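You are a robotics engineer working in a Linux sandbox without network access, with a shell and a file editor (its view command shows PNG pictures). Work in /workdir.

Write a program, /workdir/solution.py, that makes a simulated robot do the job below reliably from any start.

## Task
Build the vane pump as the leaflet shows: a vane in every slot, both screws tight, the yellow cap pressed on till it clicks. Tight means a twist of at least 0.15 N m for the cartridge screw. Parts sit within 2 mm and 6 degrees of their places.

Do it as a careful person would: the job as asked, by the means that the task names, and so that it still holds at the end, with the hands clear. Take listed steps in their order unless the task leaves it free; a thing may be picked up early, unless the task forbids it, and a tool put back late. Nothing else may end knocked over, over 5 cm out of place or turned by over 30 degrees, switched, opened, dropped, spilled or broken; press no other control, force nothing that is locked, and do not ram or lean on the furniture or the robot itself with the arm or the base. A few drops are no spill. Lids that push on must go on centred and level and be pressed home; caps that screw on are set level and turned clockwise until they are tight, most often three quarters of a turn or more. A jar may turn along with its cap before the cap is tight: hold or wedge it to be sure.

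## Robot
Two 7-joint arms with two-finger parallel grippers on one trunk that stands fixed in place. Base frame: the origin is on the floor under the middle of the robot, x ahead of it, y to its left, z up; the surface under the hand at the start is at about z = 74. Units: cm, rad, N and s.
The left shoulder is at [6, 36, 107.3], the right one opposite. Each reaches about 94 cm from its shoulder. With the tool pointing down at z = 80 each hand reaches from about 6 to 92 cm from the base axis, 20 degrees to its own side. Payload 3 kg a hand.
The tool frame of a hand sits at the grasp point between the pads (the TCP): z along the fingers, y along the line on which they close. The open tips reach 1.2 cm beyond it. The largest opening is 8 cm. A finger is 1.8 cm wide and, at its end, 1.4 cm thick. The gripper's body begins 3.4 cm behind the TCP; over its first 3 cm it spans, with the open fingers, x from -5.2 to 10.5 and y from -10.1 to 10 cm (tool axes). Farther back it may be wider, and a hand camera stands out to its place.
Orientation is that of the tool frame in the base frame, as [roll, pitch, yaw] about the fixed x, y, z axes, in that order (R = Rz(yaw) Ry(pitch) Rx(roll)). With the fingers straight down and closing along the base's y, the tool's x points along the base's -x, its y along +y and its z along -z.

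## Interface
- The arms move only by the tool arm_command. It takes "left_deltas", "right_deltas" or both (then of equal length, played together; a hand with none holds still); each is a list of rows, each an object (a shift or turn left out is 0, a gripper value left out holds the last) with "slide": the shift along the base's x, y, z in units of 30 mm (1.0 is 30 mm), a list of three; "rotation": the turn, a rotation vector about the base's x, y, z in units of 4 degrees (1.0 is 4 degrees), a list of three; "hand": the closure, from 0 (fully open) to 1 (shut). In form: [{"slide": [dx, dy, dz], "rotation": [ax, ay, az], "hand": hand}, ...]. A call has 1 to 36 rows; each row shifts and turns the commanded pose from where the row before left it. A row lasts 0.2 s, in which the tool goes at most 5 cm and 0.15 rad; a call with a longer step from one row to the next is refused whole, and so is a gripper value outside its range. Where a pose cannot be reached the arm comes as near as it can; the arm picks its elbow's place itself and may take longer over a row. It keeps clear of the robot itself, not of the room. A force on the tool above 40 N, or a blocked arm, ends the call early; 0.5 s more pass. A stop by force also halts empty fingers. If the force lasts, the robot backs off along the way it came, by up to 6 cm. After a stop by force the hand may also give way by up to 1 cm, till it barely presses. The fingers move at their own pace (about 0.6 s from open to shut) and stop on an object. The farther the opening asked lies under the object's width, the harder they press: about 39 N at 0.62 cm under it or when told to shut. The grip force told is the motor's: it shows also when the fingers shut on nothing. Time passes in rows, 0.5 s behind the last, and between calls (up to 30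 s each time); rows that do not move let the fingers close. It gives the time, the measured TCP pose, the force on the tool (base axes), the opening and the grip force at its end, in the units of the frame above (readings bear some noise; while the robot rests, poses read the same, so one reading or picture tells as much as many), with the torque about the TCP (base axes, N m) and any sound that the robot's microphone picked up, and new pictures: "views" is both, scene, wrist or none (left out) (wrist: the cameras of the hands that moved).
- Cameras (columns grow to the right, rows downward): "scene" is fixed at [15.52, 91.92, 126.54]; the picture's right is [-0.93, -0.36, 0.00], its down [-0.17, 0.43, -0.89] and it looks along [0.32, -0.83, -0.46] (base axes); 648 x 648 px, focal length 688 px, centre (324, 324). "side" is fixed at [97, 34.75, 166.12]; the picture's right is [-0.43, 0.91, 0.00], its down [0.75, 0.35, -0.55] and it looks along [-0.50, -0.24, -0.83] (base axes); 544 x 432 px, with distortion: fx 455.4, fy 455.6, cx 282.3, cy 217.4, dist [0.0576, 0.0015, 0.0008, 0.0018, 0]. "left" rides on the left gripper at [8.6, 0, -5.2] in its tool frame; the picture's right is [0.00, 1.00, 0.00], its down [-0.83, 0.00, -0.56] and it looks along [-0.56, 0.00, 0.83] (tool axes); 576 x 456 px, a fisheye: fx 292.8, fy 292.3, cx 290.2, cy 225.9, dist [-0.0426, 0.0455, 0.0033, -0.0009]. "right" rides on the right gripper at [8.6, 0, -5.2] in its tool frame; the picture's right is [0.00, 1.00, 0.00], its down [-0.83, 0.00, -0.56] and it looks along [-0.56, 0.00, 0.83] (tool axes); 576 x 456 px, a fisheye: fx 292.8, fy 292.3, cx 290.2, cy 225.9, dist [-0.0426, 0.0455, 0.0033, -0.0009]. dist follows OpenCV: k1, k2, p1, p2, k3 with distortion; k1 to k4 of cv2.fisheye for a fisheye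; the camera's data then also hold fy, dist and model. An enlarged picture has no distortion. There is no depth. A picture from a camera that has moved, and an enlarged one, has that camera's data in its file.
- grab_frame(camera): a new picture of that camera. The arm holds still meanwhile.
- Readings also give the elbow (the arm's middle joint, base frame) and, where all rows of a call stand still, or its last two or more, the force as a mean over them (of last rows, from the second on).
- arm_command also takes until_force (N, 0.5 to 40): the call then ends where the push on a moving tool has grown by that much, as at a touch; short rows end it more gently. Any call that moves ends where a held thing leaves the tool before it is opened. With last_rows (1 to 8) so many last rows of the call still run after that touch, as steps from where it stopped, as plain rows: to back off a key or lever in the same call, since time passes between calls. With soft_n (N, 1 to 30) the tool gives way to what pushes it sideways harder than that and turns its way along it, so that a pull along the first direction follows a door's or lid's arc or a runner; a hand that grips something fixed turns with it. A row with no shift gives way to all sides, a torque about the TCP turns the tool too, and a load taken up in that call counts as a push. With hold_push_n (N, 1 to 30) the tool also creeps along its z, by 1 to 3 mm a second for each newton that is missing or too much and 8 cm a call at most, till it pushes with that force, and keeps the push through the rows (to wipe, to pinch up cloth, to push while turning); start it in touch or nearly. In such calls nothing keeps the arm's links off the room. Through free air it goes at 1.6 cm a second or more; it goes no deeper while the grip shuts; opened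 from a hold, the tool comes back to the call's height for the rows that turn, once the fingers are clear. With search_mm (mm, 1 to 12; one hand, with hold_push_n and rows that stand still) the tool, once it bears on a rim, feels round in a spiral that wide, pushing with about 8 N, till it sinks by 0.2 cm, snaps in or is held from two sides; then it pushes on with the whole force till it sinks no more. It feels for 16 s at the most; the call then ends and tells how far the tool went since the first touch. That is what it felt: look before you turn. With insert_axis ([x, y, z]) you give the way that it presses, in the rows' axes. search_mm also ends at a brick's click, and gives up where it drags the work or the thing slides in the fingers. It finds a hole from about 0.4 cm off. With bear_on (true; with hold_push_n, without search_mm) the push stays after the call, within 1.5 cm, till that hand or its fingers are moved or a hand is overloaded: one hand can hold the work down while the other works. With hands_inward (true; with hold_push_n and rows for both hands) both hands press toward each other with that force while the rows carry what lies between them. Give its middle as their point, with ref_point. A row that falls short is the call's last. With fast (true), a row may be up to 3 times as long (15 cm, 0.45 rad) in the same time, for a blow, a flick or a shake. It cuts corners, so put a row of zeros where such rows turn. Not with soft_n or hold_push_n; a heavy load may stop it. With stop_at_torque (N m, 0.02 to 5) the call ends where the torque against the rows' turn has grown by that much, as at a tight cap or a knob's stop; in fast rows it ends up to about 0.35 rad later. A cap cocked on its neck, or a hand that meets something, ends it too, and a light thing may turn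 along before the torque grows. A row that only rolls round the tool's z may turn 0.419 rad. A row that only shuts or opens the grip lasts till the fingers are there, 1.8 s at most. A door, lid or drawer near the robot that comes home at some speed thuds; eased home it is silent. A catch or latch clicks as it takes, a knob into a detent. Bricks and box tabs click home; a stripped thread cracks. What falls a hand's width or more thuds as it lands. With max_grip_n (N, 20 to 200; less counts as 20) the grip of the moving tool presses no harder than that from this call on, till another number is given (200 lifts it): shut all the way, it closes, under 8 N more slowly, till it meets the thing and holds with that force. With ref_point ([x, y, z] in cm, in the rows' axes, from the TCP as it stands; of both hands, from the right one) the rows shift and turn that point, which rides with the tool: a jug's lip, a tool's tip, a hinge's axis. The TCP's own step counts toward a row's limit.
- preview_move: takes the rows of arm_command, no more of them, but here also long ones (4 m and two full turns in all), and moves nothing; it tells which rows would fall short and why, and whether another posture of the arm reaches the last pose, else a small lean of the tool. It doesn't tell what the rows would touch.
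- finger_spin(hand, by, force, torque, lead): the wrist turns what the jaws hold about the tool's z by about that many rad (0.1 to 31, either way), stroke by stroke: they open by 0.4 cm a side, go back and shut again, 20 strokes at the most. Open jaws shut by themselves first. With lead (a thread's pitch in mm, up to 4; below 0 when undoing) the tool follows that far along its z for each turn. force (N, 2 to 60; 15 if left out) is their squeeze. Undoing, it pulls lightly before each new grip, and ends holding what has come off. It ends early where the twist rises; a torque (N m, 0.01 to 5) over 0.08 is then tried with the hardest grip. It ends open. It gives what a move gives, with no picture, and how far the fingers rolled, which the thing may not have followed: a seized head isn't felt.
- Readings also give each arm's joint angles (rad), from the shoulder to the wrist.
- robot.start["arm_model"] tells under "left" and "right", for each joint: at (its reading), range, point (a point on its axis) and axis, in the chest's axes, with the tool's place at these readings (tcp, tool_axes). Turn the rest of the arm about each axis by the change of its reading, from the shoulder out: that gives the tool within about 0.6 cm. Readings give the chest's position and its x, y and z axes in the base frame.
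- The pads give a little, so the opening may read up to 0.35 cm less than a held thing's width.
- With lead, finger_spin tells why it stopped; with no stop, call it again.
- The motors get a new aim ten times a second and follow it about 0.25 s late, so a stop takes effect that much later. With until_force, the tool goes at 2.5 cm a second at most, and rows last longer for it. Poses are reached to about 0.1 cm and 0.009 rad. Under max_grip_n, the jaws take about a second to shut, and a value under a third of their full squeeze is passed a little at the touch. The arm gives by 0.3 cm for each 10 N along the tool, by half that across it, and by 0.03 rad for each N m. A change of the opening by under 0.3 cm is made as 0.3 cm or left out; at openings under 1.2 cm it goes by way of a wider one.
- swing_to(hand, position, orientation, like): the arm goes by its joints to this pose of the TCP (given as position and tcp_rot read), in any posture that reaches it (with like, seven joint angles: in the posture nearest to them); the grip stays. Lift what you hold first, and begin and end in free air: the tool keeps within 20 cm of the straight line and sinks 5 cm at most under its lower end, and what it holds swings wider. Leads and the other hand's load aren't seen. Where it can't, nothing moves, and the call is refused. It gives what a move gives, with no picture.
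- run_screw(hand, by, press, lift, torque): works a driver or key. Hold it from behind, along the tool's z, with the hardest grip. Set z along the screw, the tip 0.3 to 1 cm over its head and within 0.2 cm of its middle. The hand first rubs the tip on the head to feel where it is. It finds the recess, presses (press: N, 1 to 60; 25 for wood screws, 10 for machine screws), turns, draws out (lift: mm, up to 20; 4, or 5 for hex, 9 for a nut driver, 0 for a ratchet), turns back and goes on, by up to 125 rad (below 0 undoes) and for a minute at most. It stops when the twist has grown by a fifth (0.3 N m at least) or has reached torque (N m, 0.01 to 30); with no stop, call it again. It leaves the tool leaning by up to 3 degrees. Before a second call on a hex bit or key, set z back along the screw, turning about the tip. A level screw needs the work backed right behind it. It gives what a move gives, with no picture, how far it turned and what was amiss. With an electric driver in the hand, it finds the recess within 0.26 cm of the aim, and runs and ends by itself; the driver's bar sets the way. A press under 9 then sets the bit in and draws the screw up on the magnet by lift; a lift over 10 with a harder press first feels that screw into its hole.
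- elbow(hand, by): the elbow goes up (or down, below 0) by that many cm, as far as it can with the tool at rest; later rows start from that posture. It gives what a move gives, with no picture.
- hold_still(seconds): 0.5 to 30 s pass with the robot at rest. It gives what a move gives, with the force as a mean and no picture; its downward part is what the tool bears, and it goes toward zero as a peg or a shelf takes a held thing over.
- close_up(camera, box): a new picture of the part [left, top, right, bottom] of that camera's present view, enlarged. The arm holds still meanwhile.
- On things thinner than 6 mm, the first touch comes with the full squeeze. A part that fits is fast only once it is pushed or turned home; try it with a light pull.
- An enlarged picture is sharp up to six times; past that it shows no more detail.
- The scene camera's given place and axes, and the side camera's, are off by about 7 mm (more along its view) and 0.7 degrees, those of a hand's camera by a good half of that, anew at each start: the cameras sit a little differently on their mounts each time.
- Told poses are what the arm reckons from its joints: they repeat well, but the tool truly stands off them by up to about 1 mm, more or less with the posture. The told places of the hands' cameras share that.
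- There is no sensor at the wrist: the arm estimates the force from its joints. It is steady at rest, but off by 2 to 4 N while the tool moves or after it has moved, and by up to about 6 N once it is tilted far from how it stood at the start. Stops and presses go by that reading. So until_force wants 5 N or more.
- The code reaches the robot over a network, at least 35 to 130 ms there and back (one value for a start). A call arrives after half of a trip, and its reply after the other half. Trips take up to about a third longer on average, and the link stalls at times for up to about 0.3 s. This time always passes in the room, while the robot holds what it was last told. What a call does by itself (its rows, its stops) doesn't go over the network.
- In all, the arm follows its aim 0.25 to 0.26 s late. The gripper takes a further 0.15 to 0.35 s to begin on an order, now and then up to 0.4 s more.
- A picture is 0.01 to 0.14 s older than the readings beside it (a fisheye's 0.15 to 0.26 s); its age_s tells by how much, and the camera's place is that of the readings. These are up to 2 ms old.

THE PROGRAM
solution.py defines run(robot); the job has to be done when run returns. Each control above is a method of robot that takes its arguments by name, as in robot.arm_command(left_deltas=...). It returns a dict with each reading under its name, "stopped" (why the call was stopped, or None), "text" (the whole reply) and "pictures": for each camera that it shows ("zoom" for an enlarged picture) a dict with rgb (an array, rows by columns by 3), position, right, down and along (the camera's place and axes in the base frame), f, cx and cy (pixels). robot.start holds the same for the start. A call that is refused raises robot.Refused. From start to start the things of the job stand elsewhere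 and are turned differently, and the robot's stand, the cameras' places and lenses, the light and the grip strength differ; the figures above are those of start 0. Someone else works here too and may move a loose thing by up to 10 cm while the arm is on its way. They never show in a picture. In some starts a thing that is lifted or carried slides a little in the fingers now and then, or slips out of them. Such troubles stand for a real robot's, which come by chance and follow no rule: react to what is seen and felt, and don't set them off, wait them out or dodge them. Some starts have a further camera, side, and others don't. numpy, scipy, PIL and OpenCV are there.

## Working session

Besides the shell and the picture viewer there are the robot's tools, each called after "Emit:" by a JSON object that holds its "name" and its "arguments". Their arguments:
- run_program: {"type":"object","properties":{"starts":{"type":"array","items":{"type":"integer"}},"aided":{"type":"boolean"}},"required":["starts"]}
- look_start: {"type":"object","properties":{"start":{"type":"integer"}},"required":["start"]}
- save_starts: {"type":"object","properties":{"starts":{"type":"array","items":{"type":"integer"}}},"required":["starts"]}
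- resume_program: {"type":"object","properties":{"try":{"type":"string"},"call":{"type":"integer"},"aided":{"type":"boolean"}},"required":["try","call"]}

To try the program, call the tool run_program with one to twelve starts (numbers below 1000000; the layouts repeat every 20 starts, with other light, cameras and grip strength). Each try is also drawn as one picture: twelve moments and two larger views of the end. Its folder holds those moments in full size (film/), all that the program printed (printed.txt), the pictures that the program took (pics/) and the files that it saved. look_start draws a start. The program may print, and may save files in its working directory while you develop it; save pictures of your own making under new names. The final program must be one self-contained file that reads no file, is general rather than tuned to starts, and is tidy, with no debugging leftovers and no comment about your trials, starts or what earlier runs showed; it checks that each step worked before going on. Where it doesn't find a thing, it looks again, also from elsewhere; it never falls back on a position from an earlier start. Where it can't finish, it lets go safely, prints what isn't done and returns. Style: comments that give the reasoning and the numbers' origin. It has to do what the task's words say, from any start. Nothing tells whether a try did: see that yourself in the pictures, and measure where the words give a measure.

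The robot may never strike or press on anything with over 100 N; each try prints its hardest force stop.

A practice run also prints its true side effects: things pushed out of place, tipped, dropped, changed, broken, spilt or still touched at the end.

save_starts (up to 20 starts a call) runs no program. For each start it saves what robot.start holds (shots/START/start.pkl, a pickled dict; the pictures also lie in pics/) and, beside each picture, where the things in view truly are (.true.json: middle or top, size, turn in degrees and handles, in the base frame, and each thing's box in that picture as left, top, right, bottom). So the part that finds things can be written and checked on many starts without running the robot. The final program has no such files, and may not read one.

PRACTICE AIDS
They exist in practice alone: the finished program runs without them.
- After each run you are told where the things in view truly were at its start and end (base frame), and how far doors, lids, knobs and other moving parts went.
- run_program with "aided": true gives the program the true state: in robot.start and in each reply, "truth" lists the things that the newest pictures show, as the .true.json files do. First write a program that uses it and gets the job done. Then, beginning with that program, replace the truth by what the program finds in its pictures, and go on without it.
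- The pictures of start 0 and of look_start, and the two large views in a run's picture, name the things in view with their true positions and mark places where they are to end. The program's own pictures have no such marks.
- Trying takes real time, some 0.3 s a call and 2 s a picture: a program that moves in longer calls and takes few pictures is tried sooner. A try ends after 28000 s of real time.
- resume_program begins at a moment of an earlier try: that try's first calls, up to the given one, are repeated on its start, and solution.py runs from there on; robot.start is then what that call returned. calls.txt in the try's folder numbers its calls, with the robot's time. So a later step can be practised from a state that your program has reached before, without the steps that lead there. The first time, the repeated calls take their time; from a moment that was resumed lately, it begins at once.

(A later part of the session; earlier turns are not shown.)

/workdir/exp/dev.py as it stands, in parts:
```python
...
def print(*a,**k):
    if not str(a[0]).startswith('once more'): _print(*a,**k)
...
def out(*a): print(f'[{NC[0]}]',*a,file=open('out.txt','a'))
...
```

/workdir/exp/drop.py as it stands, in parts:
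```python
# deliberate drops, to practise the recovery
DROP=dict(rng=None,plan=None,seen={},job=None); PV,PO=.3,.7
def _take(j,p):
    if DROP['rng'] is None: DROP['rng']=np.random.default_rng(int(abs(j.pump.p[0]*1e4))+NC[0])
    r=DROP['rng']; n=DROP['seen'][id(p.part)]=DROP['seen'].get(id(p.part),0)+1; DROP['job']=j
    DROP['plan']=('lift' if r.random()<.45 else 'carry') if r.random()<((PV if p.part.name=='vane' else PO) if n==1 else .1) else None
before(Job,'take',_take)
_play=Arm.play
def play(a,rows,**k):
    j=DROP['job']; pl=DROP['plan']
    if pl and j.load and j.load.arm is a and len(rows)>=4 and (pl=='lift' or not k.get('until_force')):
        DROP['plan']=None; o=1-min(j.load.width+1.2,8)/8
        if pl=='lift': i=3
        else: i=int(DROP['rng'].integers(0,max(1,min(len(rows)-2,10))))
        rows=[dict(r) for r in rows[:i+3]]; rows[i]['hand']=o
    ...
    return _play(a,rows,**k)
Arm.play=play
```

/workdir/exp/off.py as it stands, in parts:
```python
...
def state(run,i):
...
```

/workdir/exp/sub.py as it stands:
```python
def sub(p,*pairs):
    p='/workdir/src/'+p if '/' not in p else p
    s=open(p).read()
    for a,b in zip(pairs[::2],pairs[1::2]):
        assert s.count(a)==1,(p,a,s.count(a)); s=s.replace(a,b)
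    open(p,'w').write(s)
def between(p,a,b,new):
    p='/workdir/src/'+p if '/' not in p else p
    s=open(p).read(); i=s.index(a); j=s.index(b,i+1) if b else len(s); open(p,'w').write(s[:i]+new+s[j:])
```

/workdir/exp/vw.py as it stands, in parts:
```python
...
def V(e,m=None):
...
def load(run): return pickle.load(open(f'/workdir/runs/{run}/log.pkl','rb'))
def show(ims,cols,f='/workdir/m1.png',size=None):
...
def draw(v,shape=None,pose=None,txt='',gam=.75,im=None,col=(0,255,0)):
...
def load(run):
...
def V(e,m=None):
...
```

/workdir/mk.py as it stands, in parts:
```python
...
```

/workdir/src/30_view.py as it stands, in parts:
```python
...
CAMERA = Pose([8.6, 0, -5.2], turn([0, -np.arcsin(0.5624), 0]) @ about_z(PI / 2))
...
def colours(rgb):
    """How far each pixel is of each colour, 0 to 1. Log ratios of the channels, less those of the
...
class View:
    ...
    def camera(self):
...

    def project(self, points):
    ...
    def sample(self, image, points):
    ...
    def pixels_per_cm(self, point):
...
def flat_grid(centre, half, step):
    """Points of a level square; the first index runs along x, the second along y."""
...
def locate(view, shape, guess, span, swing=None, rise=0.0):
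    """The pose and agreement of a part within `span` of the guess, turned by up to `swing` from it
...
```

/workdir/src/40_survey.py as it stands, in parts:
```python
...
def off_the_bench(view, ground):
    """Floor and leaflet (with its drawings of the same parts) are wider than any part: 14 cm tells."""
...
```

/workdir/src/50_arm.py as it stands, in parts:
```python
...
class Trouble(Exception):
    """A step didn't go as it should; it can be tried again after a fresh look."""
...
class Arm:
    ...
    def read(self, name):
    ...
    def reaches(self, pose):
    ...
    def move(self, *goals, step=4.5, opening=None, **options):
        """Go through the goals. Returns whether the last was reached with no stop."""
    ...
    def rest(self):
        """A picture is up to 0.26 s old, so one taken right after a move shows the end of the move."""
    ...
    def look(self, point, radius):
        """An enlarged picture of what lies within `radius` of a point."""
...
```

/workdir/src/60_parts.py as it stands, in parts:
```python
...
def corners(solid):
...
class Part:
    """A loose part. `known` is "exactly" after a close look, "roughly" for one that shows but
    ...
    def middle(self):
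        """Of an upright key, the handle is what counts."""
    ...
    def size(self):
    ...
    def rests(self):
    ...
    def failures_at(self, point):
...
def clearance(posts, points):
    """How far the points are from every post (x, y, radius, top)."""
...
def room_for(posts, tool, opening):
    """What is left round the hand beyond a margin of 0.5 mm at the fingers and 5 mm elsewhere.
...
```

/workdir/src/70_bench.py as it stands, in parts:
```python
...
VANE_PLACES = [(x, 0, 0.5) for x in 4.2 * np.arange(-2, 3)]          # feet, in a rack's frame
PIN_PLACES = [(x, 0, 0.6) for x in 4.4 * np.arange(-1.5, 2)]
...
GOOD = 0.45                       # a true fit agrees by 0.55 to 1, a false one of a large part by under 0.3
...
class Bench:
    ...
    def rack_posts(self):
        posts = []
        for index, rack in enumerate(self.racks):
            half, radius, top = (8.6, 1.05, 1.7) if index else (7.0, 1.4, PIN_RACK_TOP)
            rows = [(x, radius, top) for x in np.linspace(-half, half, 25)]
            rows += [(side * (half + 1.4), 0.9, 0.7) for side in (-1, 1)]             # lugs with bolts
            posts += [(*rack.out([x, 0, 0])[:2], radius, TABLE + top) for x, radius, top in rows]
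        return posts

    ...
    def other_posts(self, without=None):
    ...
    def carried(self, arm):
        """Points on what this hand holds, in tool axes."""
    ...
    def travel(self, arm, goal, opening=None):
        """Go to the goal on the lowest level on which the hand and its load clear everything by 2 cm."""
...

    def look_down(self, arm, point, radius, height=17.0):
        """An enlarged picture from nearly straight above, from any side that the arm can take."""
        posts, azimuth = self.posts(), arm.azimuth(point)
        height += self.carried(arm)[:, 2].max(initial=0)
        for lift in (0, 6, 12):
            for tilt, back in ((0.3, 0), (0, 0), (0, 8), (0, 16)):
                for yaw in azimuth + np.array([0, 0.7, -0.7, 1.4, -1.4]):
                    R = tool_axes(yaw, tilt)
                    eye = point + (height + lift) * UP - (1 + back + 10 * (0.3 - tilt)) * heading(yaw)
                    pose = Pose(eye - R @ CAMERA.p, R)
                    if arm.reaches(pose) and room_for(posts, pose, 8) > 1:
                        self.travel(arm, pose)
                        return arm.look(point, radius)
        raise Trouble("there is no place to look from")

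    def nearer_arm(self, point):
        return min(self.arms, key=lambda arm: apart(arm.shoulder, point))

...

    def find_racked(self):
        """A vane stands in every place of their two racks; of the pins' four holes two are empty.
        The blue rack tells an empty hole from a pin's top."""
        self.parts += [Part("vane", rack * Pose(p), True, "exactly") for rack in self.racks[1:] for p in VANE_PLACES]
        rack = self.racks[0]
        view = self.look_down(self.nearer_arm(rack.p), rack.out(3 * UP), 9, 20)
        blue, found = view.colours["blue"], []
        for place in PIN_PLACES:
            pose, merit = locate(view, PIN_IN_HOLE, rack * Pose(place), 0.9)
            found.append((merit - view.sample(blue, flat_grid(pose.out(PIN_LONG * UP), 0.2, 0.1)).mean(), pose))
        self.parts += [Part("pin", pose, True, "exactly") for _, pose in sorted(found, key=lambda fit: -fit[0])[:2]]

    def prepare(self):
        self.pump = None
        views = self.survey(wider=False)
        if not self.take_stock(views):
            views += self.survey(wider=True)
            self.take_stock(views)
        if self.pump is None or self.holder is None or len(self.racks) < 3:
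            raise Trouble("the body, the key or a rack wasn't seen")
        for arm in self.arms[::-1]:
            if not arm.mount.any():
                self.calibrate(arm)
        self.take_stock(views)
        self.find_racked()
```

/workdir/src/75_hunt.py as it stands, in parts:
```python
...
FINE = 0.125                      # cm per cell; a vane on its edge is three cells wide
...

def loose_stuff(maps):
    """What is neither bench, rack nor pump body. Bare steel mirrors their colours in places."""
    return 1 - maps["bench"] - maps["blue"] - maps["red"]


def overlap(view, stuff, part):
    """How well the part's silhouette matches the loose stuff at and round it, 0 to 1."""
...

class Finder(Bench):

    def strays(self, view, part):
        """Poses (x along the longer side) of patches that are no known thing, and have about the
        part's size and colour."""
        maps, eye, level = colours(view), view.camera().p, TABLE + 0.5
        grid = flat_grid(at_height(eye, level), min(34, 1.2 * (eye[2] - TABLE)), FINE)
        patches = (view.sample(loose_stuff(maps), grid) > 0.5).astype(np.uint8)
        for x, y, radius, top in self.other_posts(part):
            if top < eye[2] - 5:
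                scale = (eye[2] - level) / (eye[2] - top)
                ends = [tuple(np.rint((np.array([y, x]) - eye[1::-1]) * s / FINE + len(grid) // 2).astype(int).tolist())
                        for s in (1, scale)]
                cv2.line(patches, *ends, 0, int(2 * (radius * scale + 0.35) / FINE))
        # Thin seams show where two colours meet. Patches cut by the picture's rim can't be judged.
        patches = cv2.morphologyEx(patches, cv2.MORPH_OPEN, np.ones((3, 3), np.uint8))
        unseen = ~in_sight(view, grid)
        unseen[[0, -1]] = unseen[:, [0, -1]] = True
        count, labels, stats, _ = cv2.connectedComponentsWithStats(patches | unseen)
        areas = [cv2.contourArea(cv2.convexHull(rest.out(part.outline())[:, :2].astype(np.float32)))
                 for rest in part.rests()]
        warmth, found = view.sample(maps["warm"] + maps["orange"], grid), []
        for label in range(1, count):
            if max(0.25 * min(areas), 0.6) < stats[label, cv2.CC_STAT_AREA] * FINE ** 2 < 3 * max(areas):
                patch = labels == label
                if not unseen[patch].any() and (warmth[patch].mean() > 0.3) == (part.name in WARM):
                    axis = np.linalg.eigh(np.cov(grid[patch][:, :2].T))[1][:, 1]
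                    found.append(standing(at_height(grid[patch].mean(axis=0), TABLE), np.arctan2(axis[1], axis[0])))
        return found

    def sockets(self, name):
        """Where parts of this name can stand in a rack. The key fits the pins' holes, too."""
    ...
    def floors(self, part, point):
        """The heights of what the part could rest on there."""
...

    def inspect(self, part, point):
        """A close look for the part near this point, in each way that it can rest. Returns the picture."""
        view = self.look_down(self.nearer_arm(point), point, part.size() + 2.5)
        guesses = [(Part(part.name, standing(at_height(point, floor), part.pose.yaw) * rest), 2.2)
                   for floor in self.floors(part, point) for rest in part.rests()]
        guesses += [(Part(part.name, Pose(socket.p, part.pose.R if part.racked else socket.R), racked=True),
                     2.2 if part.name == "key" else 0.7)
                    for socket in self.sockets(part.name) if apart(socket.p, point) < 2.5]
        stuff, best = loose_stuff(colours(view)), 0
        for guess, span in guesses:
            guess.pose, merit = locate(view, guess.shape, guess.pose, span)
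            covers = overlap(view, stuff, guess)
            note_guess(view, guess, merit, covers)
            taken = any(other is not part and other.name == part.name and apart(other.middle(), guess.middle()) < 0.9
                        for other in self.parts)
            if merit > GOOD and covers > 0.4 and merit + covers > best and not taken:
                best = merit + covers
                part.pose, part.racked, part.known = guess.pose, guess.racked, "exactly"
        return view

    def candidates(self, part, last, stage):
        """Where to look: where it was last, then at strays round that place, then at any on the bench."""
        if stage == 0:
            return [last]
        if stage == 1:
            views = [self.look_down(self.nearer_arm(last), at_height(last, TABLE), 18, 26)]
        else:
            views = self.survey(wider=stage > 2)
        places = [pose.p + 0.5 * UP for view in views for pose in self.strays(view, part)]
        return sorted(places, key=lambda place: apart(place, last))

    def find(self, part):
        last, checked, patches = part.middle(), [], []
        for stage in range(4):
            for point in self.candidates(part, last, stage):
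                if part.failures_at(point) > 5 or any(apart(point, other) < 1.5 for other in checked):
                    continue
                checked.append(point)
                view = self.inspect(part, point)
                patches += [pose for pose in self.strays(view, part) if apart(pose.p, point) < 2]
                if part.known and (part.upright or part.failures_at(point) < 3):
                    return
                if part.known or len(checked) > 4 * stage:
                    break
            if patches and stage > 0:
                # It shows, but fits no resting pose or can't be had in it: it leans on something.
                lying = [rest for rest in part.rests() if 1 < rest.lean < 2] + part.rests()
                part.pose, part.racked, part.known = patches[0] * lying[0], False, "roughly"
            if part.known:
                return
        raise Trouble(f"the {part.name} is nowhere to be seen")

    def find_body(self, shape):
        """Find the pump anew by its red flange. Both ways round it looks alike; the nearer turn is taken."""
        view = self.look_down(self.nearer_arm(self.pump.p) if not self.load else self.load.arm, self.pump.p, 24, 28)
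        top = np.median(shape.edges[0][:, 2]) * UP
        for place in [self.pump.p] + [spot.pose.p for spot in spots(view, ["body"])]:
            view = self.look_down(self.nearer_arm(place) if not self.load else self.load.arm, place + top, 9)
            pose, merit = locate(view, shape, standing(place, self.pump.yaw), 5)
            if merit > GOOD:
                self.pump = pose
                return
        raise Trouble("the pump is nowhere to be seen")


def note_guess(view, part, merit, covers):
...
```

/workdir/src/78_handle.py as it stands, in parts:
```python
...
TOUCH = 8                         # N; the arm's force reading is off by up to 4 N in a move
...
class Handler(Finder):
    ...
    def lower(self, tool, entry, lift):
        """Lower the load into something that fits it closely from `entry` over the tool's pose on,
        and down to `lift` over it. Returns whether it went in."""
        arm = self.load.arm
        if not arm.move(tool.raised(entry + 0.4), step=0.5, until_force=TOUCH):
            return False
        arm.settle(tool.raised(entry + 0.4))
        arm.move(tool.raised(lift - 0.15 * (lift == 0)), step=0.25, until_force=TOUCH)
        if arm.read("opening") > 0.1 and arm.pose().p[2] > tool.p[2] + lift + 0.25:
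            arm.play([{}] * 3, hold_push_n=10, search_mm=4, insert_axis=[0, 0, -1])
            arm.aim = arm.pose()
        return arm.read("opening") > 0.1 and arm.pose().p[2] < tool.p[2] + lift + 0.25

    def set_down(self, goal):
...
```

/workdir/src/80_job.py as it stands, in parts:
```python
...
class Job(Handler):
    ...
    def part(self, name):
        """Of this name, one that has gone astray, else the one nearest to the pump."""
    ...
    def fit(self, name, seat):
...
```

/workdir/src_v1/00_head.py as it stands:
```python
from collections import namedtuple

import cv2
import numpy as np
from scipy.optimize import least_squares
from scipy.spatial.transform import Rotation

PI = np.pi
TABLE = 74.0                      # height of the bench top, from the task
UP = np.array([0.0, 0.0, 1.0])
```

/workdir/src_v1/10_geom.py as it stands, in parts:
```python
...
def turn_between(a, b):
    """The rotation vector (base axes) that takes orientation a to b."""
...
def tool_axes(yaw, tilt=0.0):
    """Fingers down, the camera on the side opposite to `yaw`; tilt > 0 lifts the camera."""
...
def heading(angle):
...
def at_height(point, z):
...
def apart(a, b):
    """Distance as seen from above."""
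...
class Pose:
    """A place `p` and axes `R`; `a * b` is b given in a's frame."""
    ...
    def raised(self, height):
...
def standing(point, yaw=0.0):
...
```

```bash
cd /workdir && cat > /tmp/e.py <<'E'
exec(open('/workdir/exp/sub.py').read())
between('75_hunt.py','def loose_stuff(','class Finder','''def overlap(view, part):
    """How well the part's silhouette matches the loose stuff at and round it, 0 to 1."""
    inside = np.zeros(view.stuff.shape, np.uint8)
    for solid in part.kind.solids:
        cv2.fillConvexPoly(inside, cv2.convexHull(view.project(part.pose.out(corners(solid))).astype(np.int32)), 1)
    near = cv2.distanceTransform(1 - inside, cv2.DIST_L2, 3) < 0.4 * view.pixels_per_cm(part.pose.p)
    return float((view.stuff * inside).sum() / max((np.maximum(view.stuff, inside) * near).sum(), 1))


''')
sub('75_hunt.py','''        maps, eye, level = colours(view), view.camera().p, TABLE + 0.5
        grid = flat_grid(at_height(eye, level), min(34, 1.2 * (eye[2] - TABLE)), FINE)
        patches = (view.sample(loose_stuff(maps), grid) > 0.5).astype(np.uint8)
        for x, y, radius, top in self.other_posts(part):
''','''        maps, eye, level = view.colours, view.camera().p, TABLE + 0.5
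        grid = flat_grid(at_height(eye, level), min(34, 1.2 * (eye[2] - TABLE)), FINE)
        patches = (view.sample(view.stuff, grid) > 0.5).astype(np.uint8)
        if eye[2] > TABLE + 24:
            patches &= 1 - cv2.resize(off_the_bench(view, grid[::2, ::2]), patches.shape)
        for x, y, radius, top in self.other_posts(part) + self.bolts():
''',
'''    def strays(self, view, part):''','''    def bolts(self):
        """The racks' bolts and the holes in the pump's flange, which look like a pin from above."""
        points = [rack.out([side * (10.1 if index else 8.8), 0, 0])
                  for index, rack in enumerate(self.racks) for side in (-1, 1)]
        points += [self.pump.out([side * 6.2, 0, 0]) for side in (-1, 1)]
        return [(x, y, 0.5, TABLE + 1) for x, y, _ in points]

    def strays(self, view, part):''')
between('75_hunt.py','    def inspect(','    def candidates(','''    def inspect(self, part, point):
        """A close look for the part near this point, in each way that it can rest. What fits from
        above is checked aslant, which tells a hole from a top, and one height from another."""
        arm = self.nearer_arm(point)
        view = self.look_down(arm, point, part.size() + 2.5)
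        guesses = [(Part(part.name, standing(at_height(point, floor), part.pose.yaw) * rest), 2.2)
                   for floor in self.floors(part, point) for rest in part.rests()]
        guesses += [(Part(part.name, Pose(socket.p, part.pose.R if part.racked else socket.R), racked=True),
                     2.2 if part.name == "key" else 0.7)
                    for socket in self.sockets(part.name) if apart(socket.p, point) < 2.5]
        fits = []
        for guess, span in guesses:
            guess.pose, merit = locate(view, guess.shape, guess.pose, span)
            covers = overlap(view, guess)
            note_guess(view, guess, merit, covers)
            taken = any(other is not part and other.name == part.name and apart(other.middle(), guess.middle()) < 0.9
                        for other in self.parts)
            if merit > GOOD and covers > 0.35 and not taken:
                fits.append((merit + covers, guess))
        if fits:
            likeliest = max(fits, key=lambda fit: fit[0])[1]
            aslant, best = self.look_down(arm, likeliest.middle(), part.size() + 2, 14, aslant=True), 0
            for score, guess in fits:
                pose, merit = locate(aslant, guess.shape, guess.pose, 0.5, 0.05)
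                shift, covers = apart(pose.p, guess.pose.p), overlap(aslant, Part(part.name, pose))
                note_guess(aslant, guess, merit, covers)
                if merit > GOOD and covers > 0.25 and shift < 0.4 and score + merit + covers - shift > best:
                    best = score + merit + covers - shift
                    part.pose, part.racked, part.known = guess.pose, guess.racked, "exactly"
        return view

''')
between('75_hunt.py','    def find(self','    def find_body(','''    def find(self, part):
        last, checked, patches = part.middle(), [], []
        for stage in range(4):
            for point in self.candidates(part, last, stage):
                if len(checked) > 5 * stage:
                    break
                if part.failures_at(point) > 5 or any(apart(point, other) < 1.5 for other in checked):
                    continue
                checked.append(point)
                view = self.inspect(part, point)
                if part.known:
                    if not part.upright and part.failures_at(point) > 2:
                        part.known = "roughly"
                    return
                patches += [pose for pose in self.strays(view, part) if apart(pose.p, point) < 2]
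            if patches and stage > 1:
                # It shows, but fits no resting pose: it leans on something.
                lying = [rest for rest in part.rests() if 1 < rest.lean < 2] + part.rests()
                part.pose, part.racked, part.known = patches[0] * lying[0], False, "roughly"
                return
        raise Trouble(f"the {part.name} is nowhere to be seen")

''')
between('70_bench.py','    def look_down(','    def nearer_arm(','''    def look_down(self, arm, point, radius, height=17.0, aslant=False):
        """An enlarged picture from nearly straight above, or aslant from a side with a free sight,
        as far as the arm can take that."""
        posts, azimuth, poses = self.posts(), arm.azimuth(point), []
        height += self.carried(arm)[:, 2].max(initial=0)
        slants = [(0, 8), (0, 16), (0, 0)] if aslant else [(0.3, 0), (0, 0), (0, 8), (0, 16)]
        for lift, (tilt, back), turned in product((0, 6, 12), slants, (0, 0.7, -0.7, 1.4, -1.4, 2.1, -2.1)):
            R = tool_axes(azimuth + turned, tilt)
            eye = point + (height + lift) * UP - (1 + back + 10 * (0.3 - tilt)) * heading(azimuth + turned)
            pose = Pose(eye - R @ CAMERA.p, R)
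            if arm.reaches(pose) and room_for(posts, pose, 8) > 1:
                if not aslant or clearance(posts, np.linspace(point, eye, 30)[5:]) > 0.8:
                    poses = [pose]
                    break
                poses.append(pose)
        if not poses:
            raise Trouble("there is no place to look from")
        self.travel(arm, poses[0])
        return arm.look(point, radius)

''')
sub('00_head.py','from collections import namedtuple\n','from collections import namedtuple\nfrom itertools import product\n')
sub('78_handle.py','''        arm.move(tool.raised(lift - 0.15 * (lift == 0)), step=0.25, until_force=TOUCH)
        if arm.read("opening") > 0.1 and arm.pose().p[2] > tool.p[2] + lift + 0.25:
            arm.play([{}] * 3, hold_push_n=10, search_mm=4, insert_axis=[0, 0, -1])
            arm.aim = arm.pose()
        return arm.read("opening") > 0.1 and arm.pose().p[2] < tool.p[2] + lift + 0.25
''','''        end = tool.raised(lift - 0.15 * (lift == 0))

        def caught():
            return arm.read("opening") > 0.1 and arm.pose().p[2] > tool.p[2] + lift + 0.25

        # Gently first; then firmly, which gets it past the chamfers; then feeling round for the hole.
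        arm.move(end, step=0.25, until_force=TOUCH)
        if caught():
            arm.move(end, step=0.25, until_force=2 * TOUCH)
        if caught():
            arm.move(Pose(at_height(end.p, arm.aim.p[2] + 0.2), end.R))
            arm.play([{}] * 3, hold_push_n=10, search_mm=4, insert_axis=[0, 0, -1])
            arm.aim = arm.pose()
        return arm.read("opening") > 0.1 and not caught()
''')
E
python3 /tmp/e.py && cat > exp/o7.py <<'E'
# re-run logged locate calls with the present code
exec(open('/workdir/exp/vw.py').read())
import io,contextlib
for r in sys.argv[1:]:
    with contextlib.redirect_stdout(io.StringIO()): L=load(r)
    n=0; t=time.time()
    for e in L:
        if e['n']<76 or e['n']>420: continue
        v=None
        for sh,g,p,q in e['fits']:
            if sh not in globals() or np.allclose(g[0][:2],p[0][:2]): continue
            v=v or V(e); big=len(e['fits'])>1 and not sh.startswith(('BODY','PUMP'))
            if sh.startswith(('BODY','PUMP')): P,Q=locate(v,globals()[sh],Pose(*g),1,.1,.15)
            else: P,Q=locate(v,globals()[sh],Pose(*g),2.2 if big or np.linalg.norm(g[0]-p[0])>.8 else .8,None if big or np.linalg.norm(turn_between(g[1],p[1]))>.12 else .1)
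            n+=1
            if max(q,Q)>.45 and (np.linalg.norm(P.p-p[0])>.06 or abs(Q-q)>.1): print(r,e['n'],sh,f'lean{np.degrees(P.lean):.0f}',P.p-p[0],f'{q:.2f}->{Q:.2f}')
    print(r,n,'fits',round(time.time()-t),'s')
E
timeout 550 python3 -u exp/o7.py 028_start2{2,3,4} | cut -c1-120 | head -70
```

```text
028_start22 141 PIN lean90 [ 1.643 -1.407  0.   ] 0.43->0.55
028_start22 144 PIN lean90 [0.059 0.331 0.   ] 0.66->0.74
028_start22 157 PIN lean0 [ 0.11  -0.017  0.   ] 0.58->0.37
028_start22 157 PIN lean90 [ 2.435 -1.941  0.   ] 0.43->0.47
028_start22 167 PIN lean90 [-0.042  0.253  0.   ] 0.60->0.83
028_start22 397 VANE lean90 [-2.284 -1.2    0.   ] 0.53->0.51
028_start22 72 fits 22 s
028_start23 114 PIN lean90 [2.545 2.821 0.   ] 0.83->0.83
028_start23 324 VANE lean90 [0.154 1.328 0.   ] 0.56->0.53
028_start23 324 VANE lean90 [-0.372  2.192  0.   ] 0.78->0.78
028_start23 324 VANE lean90 [ 0.668 -0.075  0.   ] 0.75->0.76
028_start23 338 VANE lean90 [0.282 0.061 0.   ] 0.66->0.62
028_start23 338 VANE lean90 [ 1.418 -0.025  0.   ] 0.80->0.83
028_start23 58 fits 18 s
028_start24 96 PIN lean0 [-0.477 -0.514  0.   ] 0.58->0.44
028_start24 96 PIN lean0 [-0.023  0.125  0.   ] 0.53->0.60
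028_start24 102 PIN lean0 [-0.485 -0.754  0.   ] 0.68->0.65
028_start24 102 PIN lean0 [-0.424 -0.575  0.   ] 0.61->0.65
028_start24 108 PIN lean0 [0.306 0.004 0.   ] 0.63->0.51
028_start24 108 PIN lean90 [0.328 0.01  0.   ] 0.72->0.77
028_start24 126 PIN lean0 [0.176 0.361 0.   ] 0.58->0.57
028_start24 145 PIN lean90 [0.063 0.05  0.   ] 0.53->0.69
028_start24 148 PIN lean90 [0.361 0.142 0.   ] 0.52->0.76
028_start24 215 PIN lean0 [0.871 0.264 0.   ] 0.81->0.37
028_start24 215 PIN lean0 [0.637 0.326 0.   ] 0.71->0.31
028_start24 269 PIN lean0 [-0.123  0.216  0.   ] 0.69->0.50
028_start24 287 PIN lean0 [-0.058  0.083  0.   ] 0.65->0.66
028_start24 298 PIN lean0 [-0.124  0.225  0.   ] 0.59->0.62
028_start24 341 PIN lean90 [0.652 0.007 0.   ] 0.55->0.51
028_start24 341 PIN lean90 [0.499 3.893 0.   ] 0.51->0.41
028_start24 344 PIN lean0 [0.368 1.343 0.   ] 0.16->0.48
028_start24 348 PIN lean90 [0.842 3.703 0.   ] 0.52->0.35
028_start24 348 PIN lean90 [ 0.417 -3.802  0.   ] 0.57->0.43
028_start24 355 PIN lean90 [ 0.478 -0.079  0.   ] 0.47->0.43
028_start24 355 PIN lean90 [-0.393  0.492  0.   ] 0.58->0.43
028_start24 84 fits 32 s
```

```bash
cd /workdir && cat > /tmp/a.py <<'E'
exec(open('/workdir/exp/off.py').read())
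ims=[]
for r,n in (('028_start24',231),('028_start24',218),('028_start25',185)):
    j=state(r,2 if '24' in r else 4); L=load(r); e=[e for e in L if e['n']<=n][-1]; v=V(e); im=draw(v)
    if n==231: im=cv2.resize(im,None,fx=2,fy=2)
    for x,y,rr,t in j.bolts(): u=v.project(np.array([x,y,74.8]))*(2 if n==231 else 1); cv2.circle(im,(int(u[0]),int(u[1])),2,(255,0,255),-1)
    ims.append(im[60:360,100:1000] if n==231 else im)
    for nm in ('pin','rotor'):
        p=j.part(nm); print(r,n,nm,[x.p[:2] for x in j.strays(v,p)])
for n in (189,192,195,198):
    e=[e for e in L if e['n']<=n][-1]; print(n,[x.p[:2] for x in j.strays(V(e),j.part('rotor'))])
W=np.zeros((876,1152,3),np.uint8); W[:300,:900]=ims[0]; W[300:,:576]=ims[1]; W[300:,576:]=ims[2]; show([W],1)
E
python3 /tmp/a.py
```

```text
028_start24 231 pin [array([21.831,  9.111]), array([39.983,  3.337]), array([54.29 , -4.921])]
028_start24 231 rotor [array([21.831,  9.111]), array([31.01 , 10.685]), array([30.016, 22.334])]
028_start24 218 pin []
028_start24 218 rotor []
028_start25 185 pin []
028_start25 185 rotor []
189 [array([50.032, 19.343])]
192 [array([50.248, 19.454])]
195 [array([50.15 , 19.889])]
198 [array([50.077, 19.808])]
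```

View /workdir/m1.png

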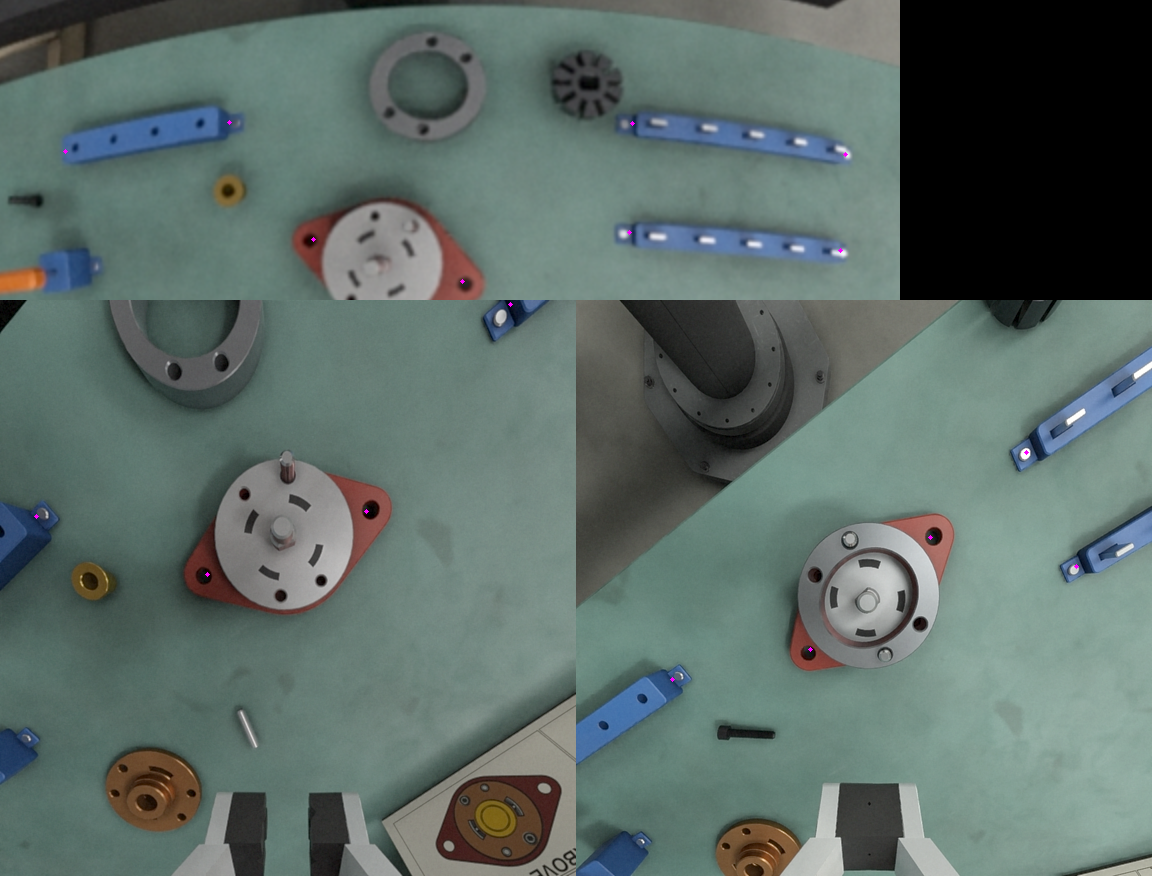

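```bash
cd /workdir && cat > /tmp/e.py <<'E'
exec(open('/workdir/exp/sub.py').read())
sub('75_hunt.py','(10.1 if index else 8.8)','(10.35 if index else 9.1)','side * 6.2, 0, 0','side * 6.35, 0, 0')
sub('70_bench.py','''rows += [(side * (half + 1.4), 0.9, 0.7) for side in (-1, 1)]             # lugs with bolts''','''rows += [(side * (half + 1.9), 0.9, 0.7) for side in (-1, 1)]             # lugs with bolts''')
between('70_bench.py','    def find_racked(','    def prepare(','''    def find_racked(self):
        """Measure each rack by what stands in it. A vane stands in every place of their two racks;
        of the pins' four holes two are empty, and the rack's blue tells a hole from a pin's top."""
        for index, rack in enumerate(self.racks):
            name, places, count = ("vane", VANE_PLACES, 5) if index else ("pin", PIN_PLACES, 2)
            view, found = self.look_down(self.nearer_arm(rack.p), rack.out(3 * UP), 10, 20), []
            for place in places:
                part = Part(name, rack * Pose(place), racked=True)
                pose, merit = locate(view, part.shape, part.pose, 1.4, 0.05)
                blue = view.sample(view.colours["blue"], flat_grid(pose.out(part.length * UP), 0.1, 0.1)).mean()
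                found.append((merit - blue, place, pose.p - part.pose.p))
            _, filled, shifts = zip(*sorted(found, key=lambda fit: -fit[0])[:count])
            self.racks[index] = Pose(rack.p + np.median(shifts, axis=0), rack.R)
            self.parts += [Part(name, self.racks[index] * Pose(place), True, "exactly") for place in filled]

''')
E
python3 /tmp/e.py && ./mk.py -e exp/drop.py && timeout 300 python3 -u exp/o5.py 2>&1 | tail -5
```

```text
key 0 (50, -5) r0.75>-0.76 w0.60 (32,-47,l0.00) | r0.00>0.00 w1.57 0.0s
14 screw [39.  3.] l0.00>0.00 w1.24 (56,8,l1.50) | l0.75>-0.75 w1.24 0.9s
14 screw [62.  3.] l0.30>0.30 w1.24 (64,0,l1.50) | l0.75>-0.75 w1.24 1.1s
12 screw [ 55. -28.] l0.75>-0.75 w1.24 0.0s
12 screw [ 53. -12.] l0.00>0.00 w1.24 (80,10,l1.50) | l0.75>-0.75 w1.24 2.4s
```

Emit:
{"name": "run_program", "arguments": {"starts": [26,27,28,29,30,31,32,33]}}

```text
start 26: the program ran to its end; ended at 299 s after 187 calls; force stops 0; side effects: none; picture: runs/029_start26/film.png
truly, at the start (base frame, cm): vane pump body middle [41.4, 9.1, 77.9], turned 140.0 degrees; locating pin middle [32.0, -13.4, 76.5], turned -90.0 degrees; locating pin middle [32.0, -17.8, 76.5], turned -90.0 degrees; cam ring middle [65.2, -33.1, 75.1], turned 110.0 degrees; slotted rotor middle [39.7, 46.3, 75.1], turned -122.0 degrees; vane middle [33.0, 22.6, 75.6], turned -90.0 degrees; vane middle [33.0, 26.8, 75.6], turned -90.0 degrees; vane middle [33.0, 31.0, 75.6], turned -90.0 degrees; vane middle [33.0, 35.2, 75.6], turned -90.0 degrees; vane middle [33.0, 39.4, 75.6], turned -90.0 degrees; vane middle [42.0, 22.6, 75.6], turned -90.0 degrees; vane middle [42.0, 26.8, 75.6], turned -90.0 degrees; vane middle [42.0, 31.0, 75.6],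 turned -90.0 degrees; vane middle [42.0, 35.2, 75.6], turned -90.0 degrees; vane middle [42.0, 39.4, 75.6], turned -90.0 degrees; pressure plate middle [45.5, -10.9, 75.1], turned -38.0 degrees
truly, at the end (base frame, cm): vane pump body middle [41.4, 9.1, 77.9], turned 140.0 degrees; locating pin middle [38.2, 7.5, 78.4], turned -78.0 degrees; locating pin middle [32.0, -17.8, 76.5], turned -67.0 degrees; cam ring middle [65.2, -33.1, 75.1], turned 110.0 degrees; slotted rotor middle [39.7, 46.3, 75.1], turned -122.0 degrees; vane middle [33.0, 22.6, 75.6], turned -90.0 degrees; vane middle [33.0, 26.8, 75.6], turned -90.0 degrees; vane middle [33.0, 31.0, 75.6], turned -90.0 degrees; vane middle [33.0, 35.2, 75.6], turned -90.0 degrees; vane middle [33.0, 39.4, 75.6], turned -90.0 degrees; vane middle [42.0, 22.6, 75.6], turned -90.0 degrees; vane middle [42.0, 26.8, 75.6], turned -90.0 degrees; vane middle [42.0, 31.0, 75.6], turned -90.0 degrees; vane middle [42.0, 35.2, 75.6], turned -90.0 degrees; vane middle [42.0, 39.4, 75.6], turned -90.0 degrees; pressure plate middle [45.5, -10.9, 75.1], turned -38.0 degrees
GAVE UP 2 pin

start 27: the program ran to its end; ended at 1140 s after 755 calls; force stops 9, the hardest at 70 N; side effects: none; picture: runs/029_start27/film.png
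truly, at the start (base frame, cm): vane pump body middle [45.0, 10.0, 77.9], turned -90.0 degrees; locating pin middle [32.0, -8.4, 76.5], turned -90.0 degrees; locating pin middle [32.0, -12.8, 76.5], turned -90.0 degrees; cam ring middle [44.5, -6.1, 75.1], turned -39.0 degrees; slotted rotor middle [55.7, 29.9, 75.1], turned 112.0 degrees; vane middle [33.0, 27.6, 75.6], turned -90.0 degrees; vane middle [33.0, 31.8, 75.6], turned -90.0 degrees; vane middle [33.0, 36.0, 75.6], turned -90.0 degrees; vane middle [33.0, 40.2, 75.6], turned -90.0 degrees; vane middle [33.0, 44.4, 75.6], turned -90.0 degrees; vane middle [42.0, 27.6, 75.6], turned -90.0 degrees; vane middle [42.0, 31.8, 75.6], turned -90.0 degrees; vane middle [42.0, 36.0, 75.6], turned -90.0 degrees; vane middle [42.0, 40.2, 75.6], turned -90.0 degrees; vane middle [42.0, 44.4, 75.6], turned -90.0 degrees; pressure plate middle [57.8, 11.6, 75.1], turned 42.0 degrees
truly, at the end (base frame, cm): vane pump body middle [45.0, 10.0, 77.9], turned -90.0 degrees; locating pin middle [32.0, -8.4, 76.5], turned -93.0 degrees; locating pin middle [32.0, -12.8, 76.5], turned -90.0 degrees; cam ring middle [44.5, -6.1, 75.1], turned -39.0 degrees; slotted rotor middle [55.7, 29.9, 75.1], turned 112.0 degrees; vane middle [33.0, 27.6, 75.6], turned -90.0 degrees; vane middle [33.0, 31.8, 75.6], turned -90.0 degrees; vane middle [33.0, 36.0, 75.6], turned -90.0 degrees; vane middle [33.0, 40.2, 75.6], turned -90.0 degrees; vane middle [33.0, 44.4, 75.6], turned -90.0 degrees; vane middle [42.0, 27.6, 75.6], turned -90.0 degrees; vane middle [42.0, 31.8, 75.6], turned -90.0 degrees; vane middle [42.0, 36.0, 75.6], turned -90.0 degrees; vane middle [42.0, 40.2, 75.6], turned -90.0 degrees; vane middle [42.0,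 44.4, 75.6], turned -90.0 degrees; pressure plate middle [57.8, 11.6, 75.1], turned 42.0 degrees
GAVE UP 1 pin

start 28: the program ran to its end; ended at 407 s after 255 calls; force stops 0; side effects: none; picture: runs/029_start28/film.png
truly, at the start (base frame, cm): vane pump body middle [62.7, 24.9, 77.9], turned 151.0 degrees; locating pin middle [42.0, -23.4, 76.5], turned -90.0 degrees; locating pin middle [42.0, -27.8, 76.5], turned -90.0 degrees; cam ring middle [63.2, 6.4, 75.1], turned -116.0 degrees; slotted rotor middle [43.2, -5.3, 75.1], turned 112.0 degrees; vane middle [43.0, 12.6, 75.6], turned -90.0 degrees; vane middle [43.0, 16.8, 75.6], turned -90.0 degrees; vane middle [43.0, 21.0, 75.6], turned -90.0 degrees; vane middle [43.0, 25.2, 75.6], turned -90.0 degrees; vane middle [43.0, 29.4, 75.6], turned -90.0 degrees; vane middle [52.0, 12.6, 75.6], turned -90.0 degrees; vane middle [52.0, 16.8, 75.6], turned -90.0 degrees; vane middle [52.0, 21.0, 75.6], turned -90.0 degrees; vane middle [52.0, 25.2, 75.6], turned -90.0 degrees; vane middle [52.0, 29.4, 75.6], turned -90.0 degrees; pressure plate middle [58.0, -17.9, 75.1], turned -9.0 degrees
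truly, at the end (base frame, cm): vane pump body middle [62.7, 24.9, 77.9], turned 151.0 degrees; locating pin middle [59.8, 22.8, 78.4], turned -45.0 degrees; locating pin middle [42.0, -27.8, 76.5], turned -79.0 degrees; cam ring middle [63.2, 6.4, 75.1], turned -116.0 degrees; slotted rotor middle [43.2, -5.3, 75.1], turned 112.0 degrees; vane middle [43.0, 12.6, 75.6], turned -90.0 degrees; vane middle [43.0, 16.8, 75.6], turned -90.0 degrees; vane middle [43.0, 21.0, 75.6], turned -90.0 degrees; vane middle [43.0, 25.2, 75.6], turned -90.0 degrees; vane middle [43.0, 29.4, 75.6], turned -90.0 degrees; vane middle [52.0, 12.6, 75.6], turned -90.0 degrees; vane middle [52.0, 16.8, 75.6], turned -90.0 degrees; vane middle [52.0, 21.0, 75.6], turned -90.0 degrees; vane middle [52.0, 25.2, 75.6], turned -90.0 degrees; vane middle [52.0, 29.4, 75.6], turned -90.0 degrees; pressure plate middle [65.3, -12.7, 75.1], turned -7.0 degrees
GAVE UP 2 pin

start 29: the program ran to its end; ended at 2700 s after 1683 calls; force stops 0; side effects: none; picture: runs/029_start29/film.png
truly, at the start (base frame, cm): vane pump body middle [64.6, -7.7, 77.9], turned 151.0 degrees; locating pin middle [47.0, -28.4, 76.5], turned -90.0 degrees; locating pin middle [47.0, -32.8, 76.5], turned -90.0 degrees; cam ring middle [55.8, -28.5, 75.1], turned -78.0 degrees; slotted rotor middle [57.5, 30.6, 75.1], turned 47.0 degrees; vane middle [48.0, 7.6, 75.6], turned -90.0 degrees; vane middle [48.0, 11.8, 75.6], turned -90.0 degrees; vane middle [48.0, 16.0, 75.6], turned -90.0 degrees; vane middle [48.0, 20.2, 75.6], turned -90.0 degrees; vane middle [48.0, 24.4, 75.6], turned -90.0 degrees; vane middle [57.0, 7.6, 75.6], turned -90.0 degrees; vane middle [57.0, 11.8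, 75.6], turned -90.0 degrees; vane middle [57.0, 16.0, 75.6], turned -90.0 degrees; vane middle [57.0, 20.2, 75.6], turned -90.0 degrees; vane middle [57.0, 24.4, 75.6], turned -90.0 degrees; pressure plate middle [70.8, -25.0, 75.1], turned 73.0 degrees
truly, at the end (base frame, cm): vane pump body middle [64.6, -7.7, 77.9], turned 151.0 degrees; locating pin middle [48.0, -7.0, 75.9], turned 168.0 degrees; locating pin middle [47.0, -32.8, 76.5], turned -90.0 degrees; cam ring middle [55.8, -28.5, 75.1], turned -78.0 degrees; slotted rotor middle [57.5, 30.6, 75.1], turned 47.0 degrees; vane middle [48.0, 7.6, 75.6], turned -90.0 degrees; vane middle [48.0, 11.8, 75.6], turned -90.0 degrees; vane middle [48.0, 16.0, 75.6], turned -90.0 degrees; vane middle [48.0, 20.2, 75.6], turned -90.0 degrees; vane middle [48.0, 24.4, 75.6], turned -90.0 degrees; vane middle [57.0, 7.6, 75.6], turned -90.0 degrees; vane middle [57.0, 11.8, 75.6], turned -90.0 degrees; vane middle [57.0, 16.0, 75.6], turned -90.0 degrees; vane middle [57.0, 20.2, 75.6], turned -90.0 degrees; vane middle [57.0, 24.4, 75.6], turned -90.0 degrees; pressure plate middle [70.8, -25.0, 75.1], turned 73.0 degrees
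GAVE UP 1 pin

start 30: the program ran to its end; ended at 1211 s after 773 calls; force stops 0; side effects: none; picture: runs/029_start30/film.png
truly, at the start (base frame, cm): vane pump body middle [49.5, -2.5, 77.9], turned -3.0 degrees; locating pin middle [32.0, -13.4, 76.5], turned -90.0 degrees; locating pin middle [32.0, -17.8, 76.5], turned -90.0 degrees; cam ring middle [33.3, 6.8, 75.1], turned 21.0 degrees; slotted rotor middle [63.3, 46.6, 75.1], turned 50.0 degrees; vane middle [33.0, 22.6, 75.6], turned -90.0 degrees; vane middle [33.0, 26.8, 75.6], turned -90.0 degrees; vane middle [33.0, 31.0, 75.6], turned -90.0 degrees; vane middle [33.0, 35.2, 75.6], turned -90.0 degrees; vane middle [33.0, 39.4, 75.6], turned -90.0 degrees; vane middle [42.0, 22.6, 75.6], turned -90.0 degrees; vane middle [42.0, 26.8, 75.6], turned -90.0 degrees; vane middle [42.0, 31.0, 75.6], turned -90.0 degrees; vane middle [42.0, 35.2, 75.6], turned -90.0 degrees; vane middle [42.0, 39.4, 75.6], turned -90.0 degrees; pressure plate middle [54.3, -21.4, 75.1], turned -53.0 degrees
truly, at the end (base frame, cm): vane pump body middle [49.5, -2.6, 77.9], turned -2.0 degrees; locating pin middle [47.9, -5.8, 78.5], turned 94.0 degrees; locating pin middle [51.0, 0.7, 78.5], turned -90.0 degrees; cam ring middle [49.4, -2.6, 78.7], turned -2.0 degrees; slotted rotor middle [49.5, -2.6, 78.7], turned -2.0 degrees; vane middle [33.0, 22.6, 75.6], turned -90.0 degrees; vane middle [33.0, 26.8, 75.6], turned -90.0 degrees; vane middle [33.0, 31.0, 75.6], turned -90.0 degrees; vane middle [33.0, 35.2, 75.6], turned -90.0 degrees; vane middle [33.0, 39.4, 75.6], turned -90.0 degrees; vane middle [48.4, 3.7, 75.1], turned -22.0 degrees; vane middle [42.0, 26.8, 75.6], turned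 -90.0 degrees; vane middle [42.0, 31.0, 75.6], turned -90.0 degrees; vane middle [42.0, 35.2, 75.6], turned -90.0 degrees; vane middle [42.0, 39.4, 75.6], turned -90.0 degrees; pressure plate middle [54.3, -21.4, 75.1], turned -53.0 degrees
GAVE UP 5 vane

start 31: the program ran to its end; ended at 3368 s after 2030 calls; force stops 0; side effects: none; picture: runs/029_start31/film.png
truly, at the start (base frame, cm): vane pump body middle [58.8, -2.6, 77.9], turned -3.0 degrees; locating pin middle [42.0, -23.4, 76.5], turned -90.0 degrees; locating pin middle [42.0, -27.8, 76.5], turned -90.0 degrees; cam ring middle [42.9, -11.8, 75.1], turned -52.0 degrees; slotted rotor middle [60.5, 10.9, 75.1], turned -172.0 degrees; vane middle [43.0, 12.6, 75.6], turned -90.0 degrees; vane middle [43.0, 16.8, 75.6], turned -90.0 degrees; vane middle [43.0, 21.0, 75.6], turned -90.0 degrees; vane middle [43.0, 25.2, 75.6], turned -90.0 degrees; vane middle [43.0, 29.4, 75.6], turned -90.0 degrees; vane middle [52.0, 12.6, 75.6], turned -90.0 degrees; vane middle [52.0, 16.8, 75.6], turned -90.0 degrees; vane middle [52.0, 21.0, 75.6], turned -90.0 degrees; vane middle [52.0, 25.2, 75.6], turned -90.0 degrees; vane middle [52.0, 29.4, 75.6], turned -90.0 degrees; pressure plate middle [57.7, -20.0, 75.1], turned 17.0 degrees
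truly, at the end (base frame, cm): vane pump body middle [58.8, -2.6, 77.9], turned -3.0 degrees; locating pin middle [57.2, -5.8, 78.4], turned -72.0 degrees; locating pin middle [42.0, 1.8, 75.9], turned -159.0 degrees; cam ring middle [42.9, -11.8, 75.1], turned -52.0 degrees; slotted rotor middle [60.5, 10.9, 75.1], turned -172.0 degrees; vane middle [43.0, 12.6, 75.6], turned -90.0 degrees; vane middle [43.0, 16.8, 75.6], turned -90.0 degrees; vane middle [43.0, 21.0, 75.6], turned -90.0 degrees; vane middle [43.0, 25.2, 75.6], turned -90.0 degrees; vane middle [43.0, 29.4, 75.6], turned -90.0 degrees; vane middle [52.0, 12.6, 75.6], turned -90.0 degrees; vane middle [52.0, 16.8, 75.6], turned -90.0 degrees; vane middle [52.0, 21.0, 75.6], turned -90.0 degrees; vane middle [52.0, 25.2, 75.6], turned -90.0 degrees; vane middle [52.0, 29.4, 75.6], turned -90.0 degrees; pressure plate middle [57.7, -20.0, 75.1], turned 17.0 degrees
GAVE UP 2 pin

start 32: the program ran to its end; ended at 3650 s after 2012 calls; force stops 0; side effects: none; picture: runs/029_start32/film.png
truly, at the start (base frame, cm): vane pump body middle [59.6, 4.4, 77.9], turned -151.0 degrees; locating pin middle [57.0, -18.4, 76.5], turned -90.0 degrees; locating pin middle [57.0, -22.8, 76.5], turned -90.0 degrees; cam ring middle [67.0, -12.9, 75.1], turned -6.0 degrees; slotted rotor middle [78.1, 1.5, 75.1], turned 73.0 degrees; vane middle [58.0, 17.6, 75.6], turned -90.0 degrees; vane middle [58.0, 21.8, 75.6], turned -90.0 degrees; vane middle [58.0, 26.0, 75.6], turned -90.0 degrees; vane middle [58.0, 30.2, 75.6], turned -90.0 degrees; vane middle [58.0, 34.4, 75.6], turned -90.0 degrees; vane middle [67.0, 17.6, 75.6], turned -90.0 degrees; vane middle [67.0, 21.8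, 75.6], turned -90.0 degrees; vane middle [67.0, 26.0, 75.6], turned -90.0 degrees; vane middle [67.0, 30.2, 75.6], turned -90.0 degrees; vane middle [67.0, 34.4, 75.6], turned -90.0 degrees; pressure plate middle [80.5, -18.5, 75.1], turned -44.0 degrees
truly, at the end (base frame, cm): vane pump body middle [59.6, 4.4, 77.9], turned -151.0 degrees; locating pin middle [71.6, -4.0, 75.9], turned -16.0 degrees; locating pin middle [57.0, -22.8, 76.5], turned -90.0 degrees; cam ring middle [67.0, -12.9, 75.1], turned -6.0 degrees; slotted rotor middle [78.1, 1.5, 75.1], turned 73.0 degrees; vane middle [58.0, 17.6, 75.6], turned -90.0 degrees; vane middle [58.0, 21.8, 75.6], turned -90.0 degrees; vane middle [58.0, 26.0, 75.6], turned -90.0 degrees; vane middle [58.0, 30.2, 75.6], turned -90.0 degrees; vane middle [58.0, 34.4, 75.6], turned -90.0 degrees; vane middle [67.0, 17.6, 75.6], turned -90.0 degrees; vane middle [67.0, 21.8, 75.6], turned -90.0 degrees; vane middle [67.0, 26.0, 75.6], turned -90.0 degrees; vane middle [67.0, 30.2, 75.6], turned -90.0 degrees; vane middle [67.0, 34.4, 75.6], turned -90.0 degrees; pressure plate middle [80.5, -18.5, 75.1], turned -44.0 degrees
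GAVE UP 1 pin

start 33: the program ran to its end; ended at 285 s after 175 calls; force stops 0; side effects: none; picture: runs/029_start33/film.png
truly, at the start (base frame, cm): vane pump body middle [49.8, 5.1, 77.9], turned 81.0 degrees; locating pin middle [32.0, -13.4, 76.5], turned -90.0 degrees; locating pin middle [32.0, -17.8, 76.5], turned -90.0 degrees; cam ring middle [40.6, -15.0, 75.1], turned -87.0 degrees; slotted rotor middle [54.6, 48.8, 75.1], turned 40.0 degrees; vane middle [33.0, 22.6, 75.6], turned -90.0 degrees; vane middle [33.0, 26.8, 75.6], turned -90.0 degrees; vane middle [33.0, 31.0, 75.6], turned -90.0 degrees; vane middle [33.0, 35.2, 75.6], turned -90.0 degrees; vane middle [33.0, 39.4, 75.6], turned -90.0 degrees; vane middle [42.0, 22.6, 75.6], turned -90.0 degrees; vane middle [42.0, 26.8, 75.6], turned -90.0 degrees; vane middle [42.0, 31.0, 75.6], turned -90.0 degrees; vane middle [42.0, 35.2, 75.6], turned -90.0 degrees; vane middle [42.0, 39.4, 75.6], turned -90.0 degrees; pressure plate middle [53.4, -11.1, 75.1], turned 67.0 degrees
truly, at the end (base frame, cm): vane pump body middle [49.8, 5.1, 77.9], turned 81.0 degrees; locating pin middle [34.4, -13.1, 74.4], turned -155.0 degrees; locating pin middle [32.0, -17.8, 76.5], turned -90.0 degrees; cam ring middle [40.6, -15.0, 75.1], turned -87.0 degrees; slotted rotor middle [54.6, 48.8, 75.1], turned 40.0 degrees; vane middle [33.0, 22.6, 75.6], turned -90.0 degrees; vane middle [33.0, 26.8, 75.6], turned -90.0 degrees; vane middle [33.0, 31.0, 75.6], turned -90.0 degrees; vane middle [33.0, 35.2, 75.6], turned -90.0 degrees; vane middle [33.0, 39.4, 75.6], turned -90.0 degrees; vane middle [42.0, 22.6, 75.6], turned -90.0 degrees; vane middle [42.0, 26.8, 75.6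], turned -90.0 degrees; vane middle [42.0, 31.0, 75.6], turned -90.0 degrees; vane middle [42.0, 35.2, 75.6], turned -90.0 degrees; vane middle [42.0, 39.4, 75.6], turned -90.0 degrees; pressure plate middle [53.4, -11.1, 75.1], turned 67.0 degrees
GAVE UP 1 pin
```

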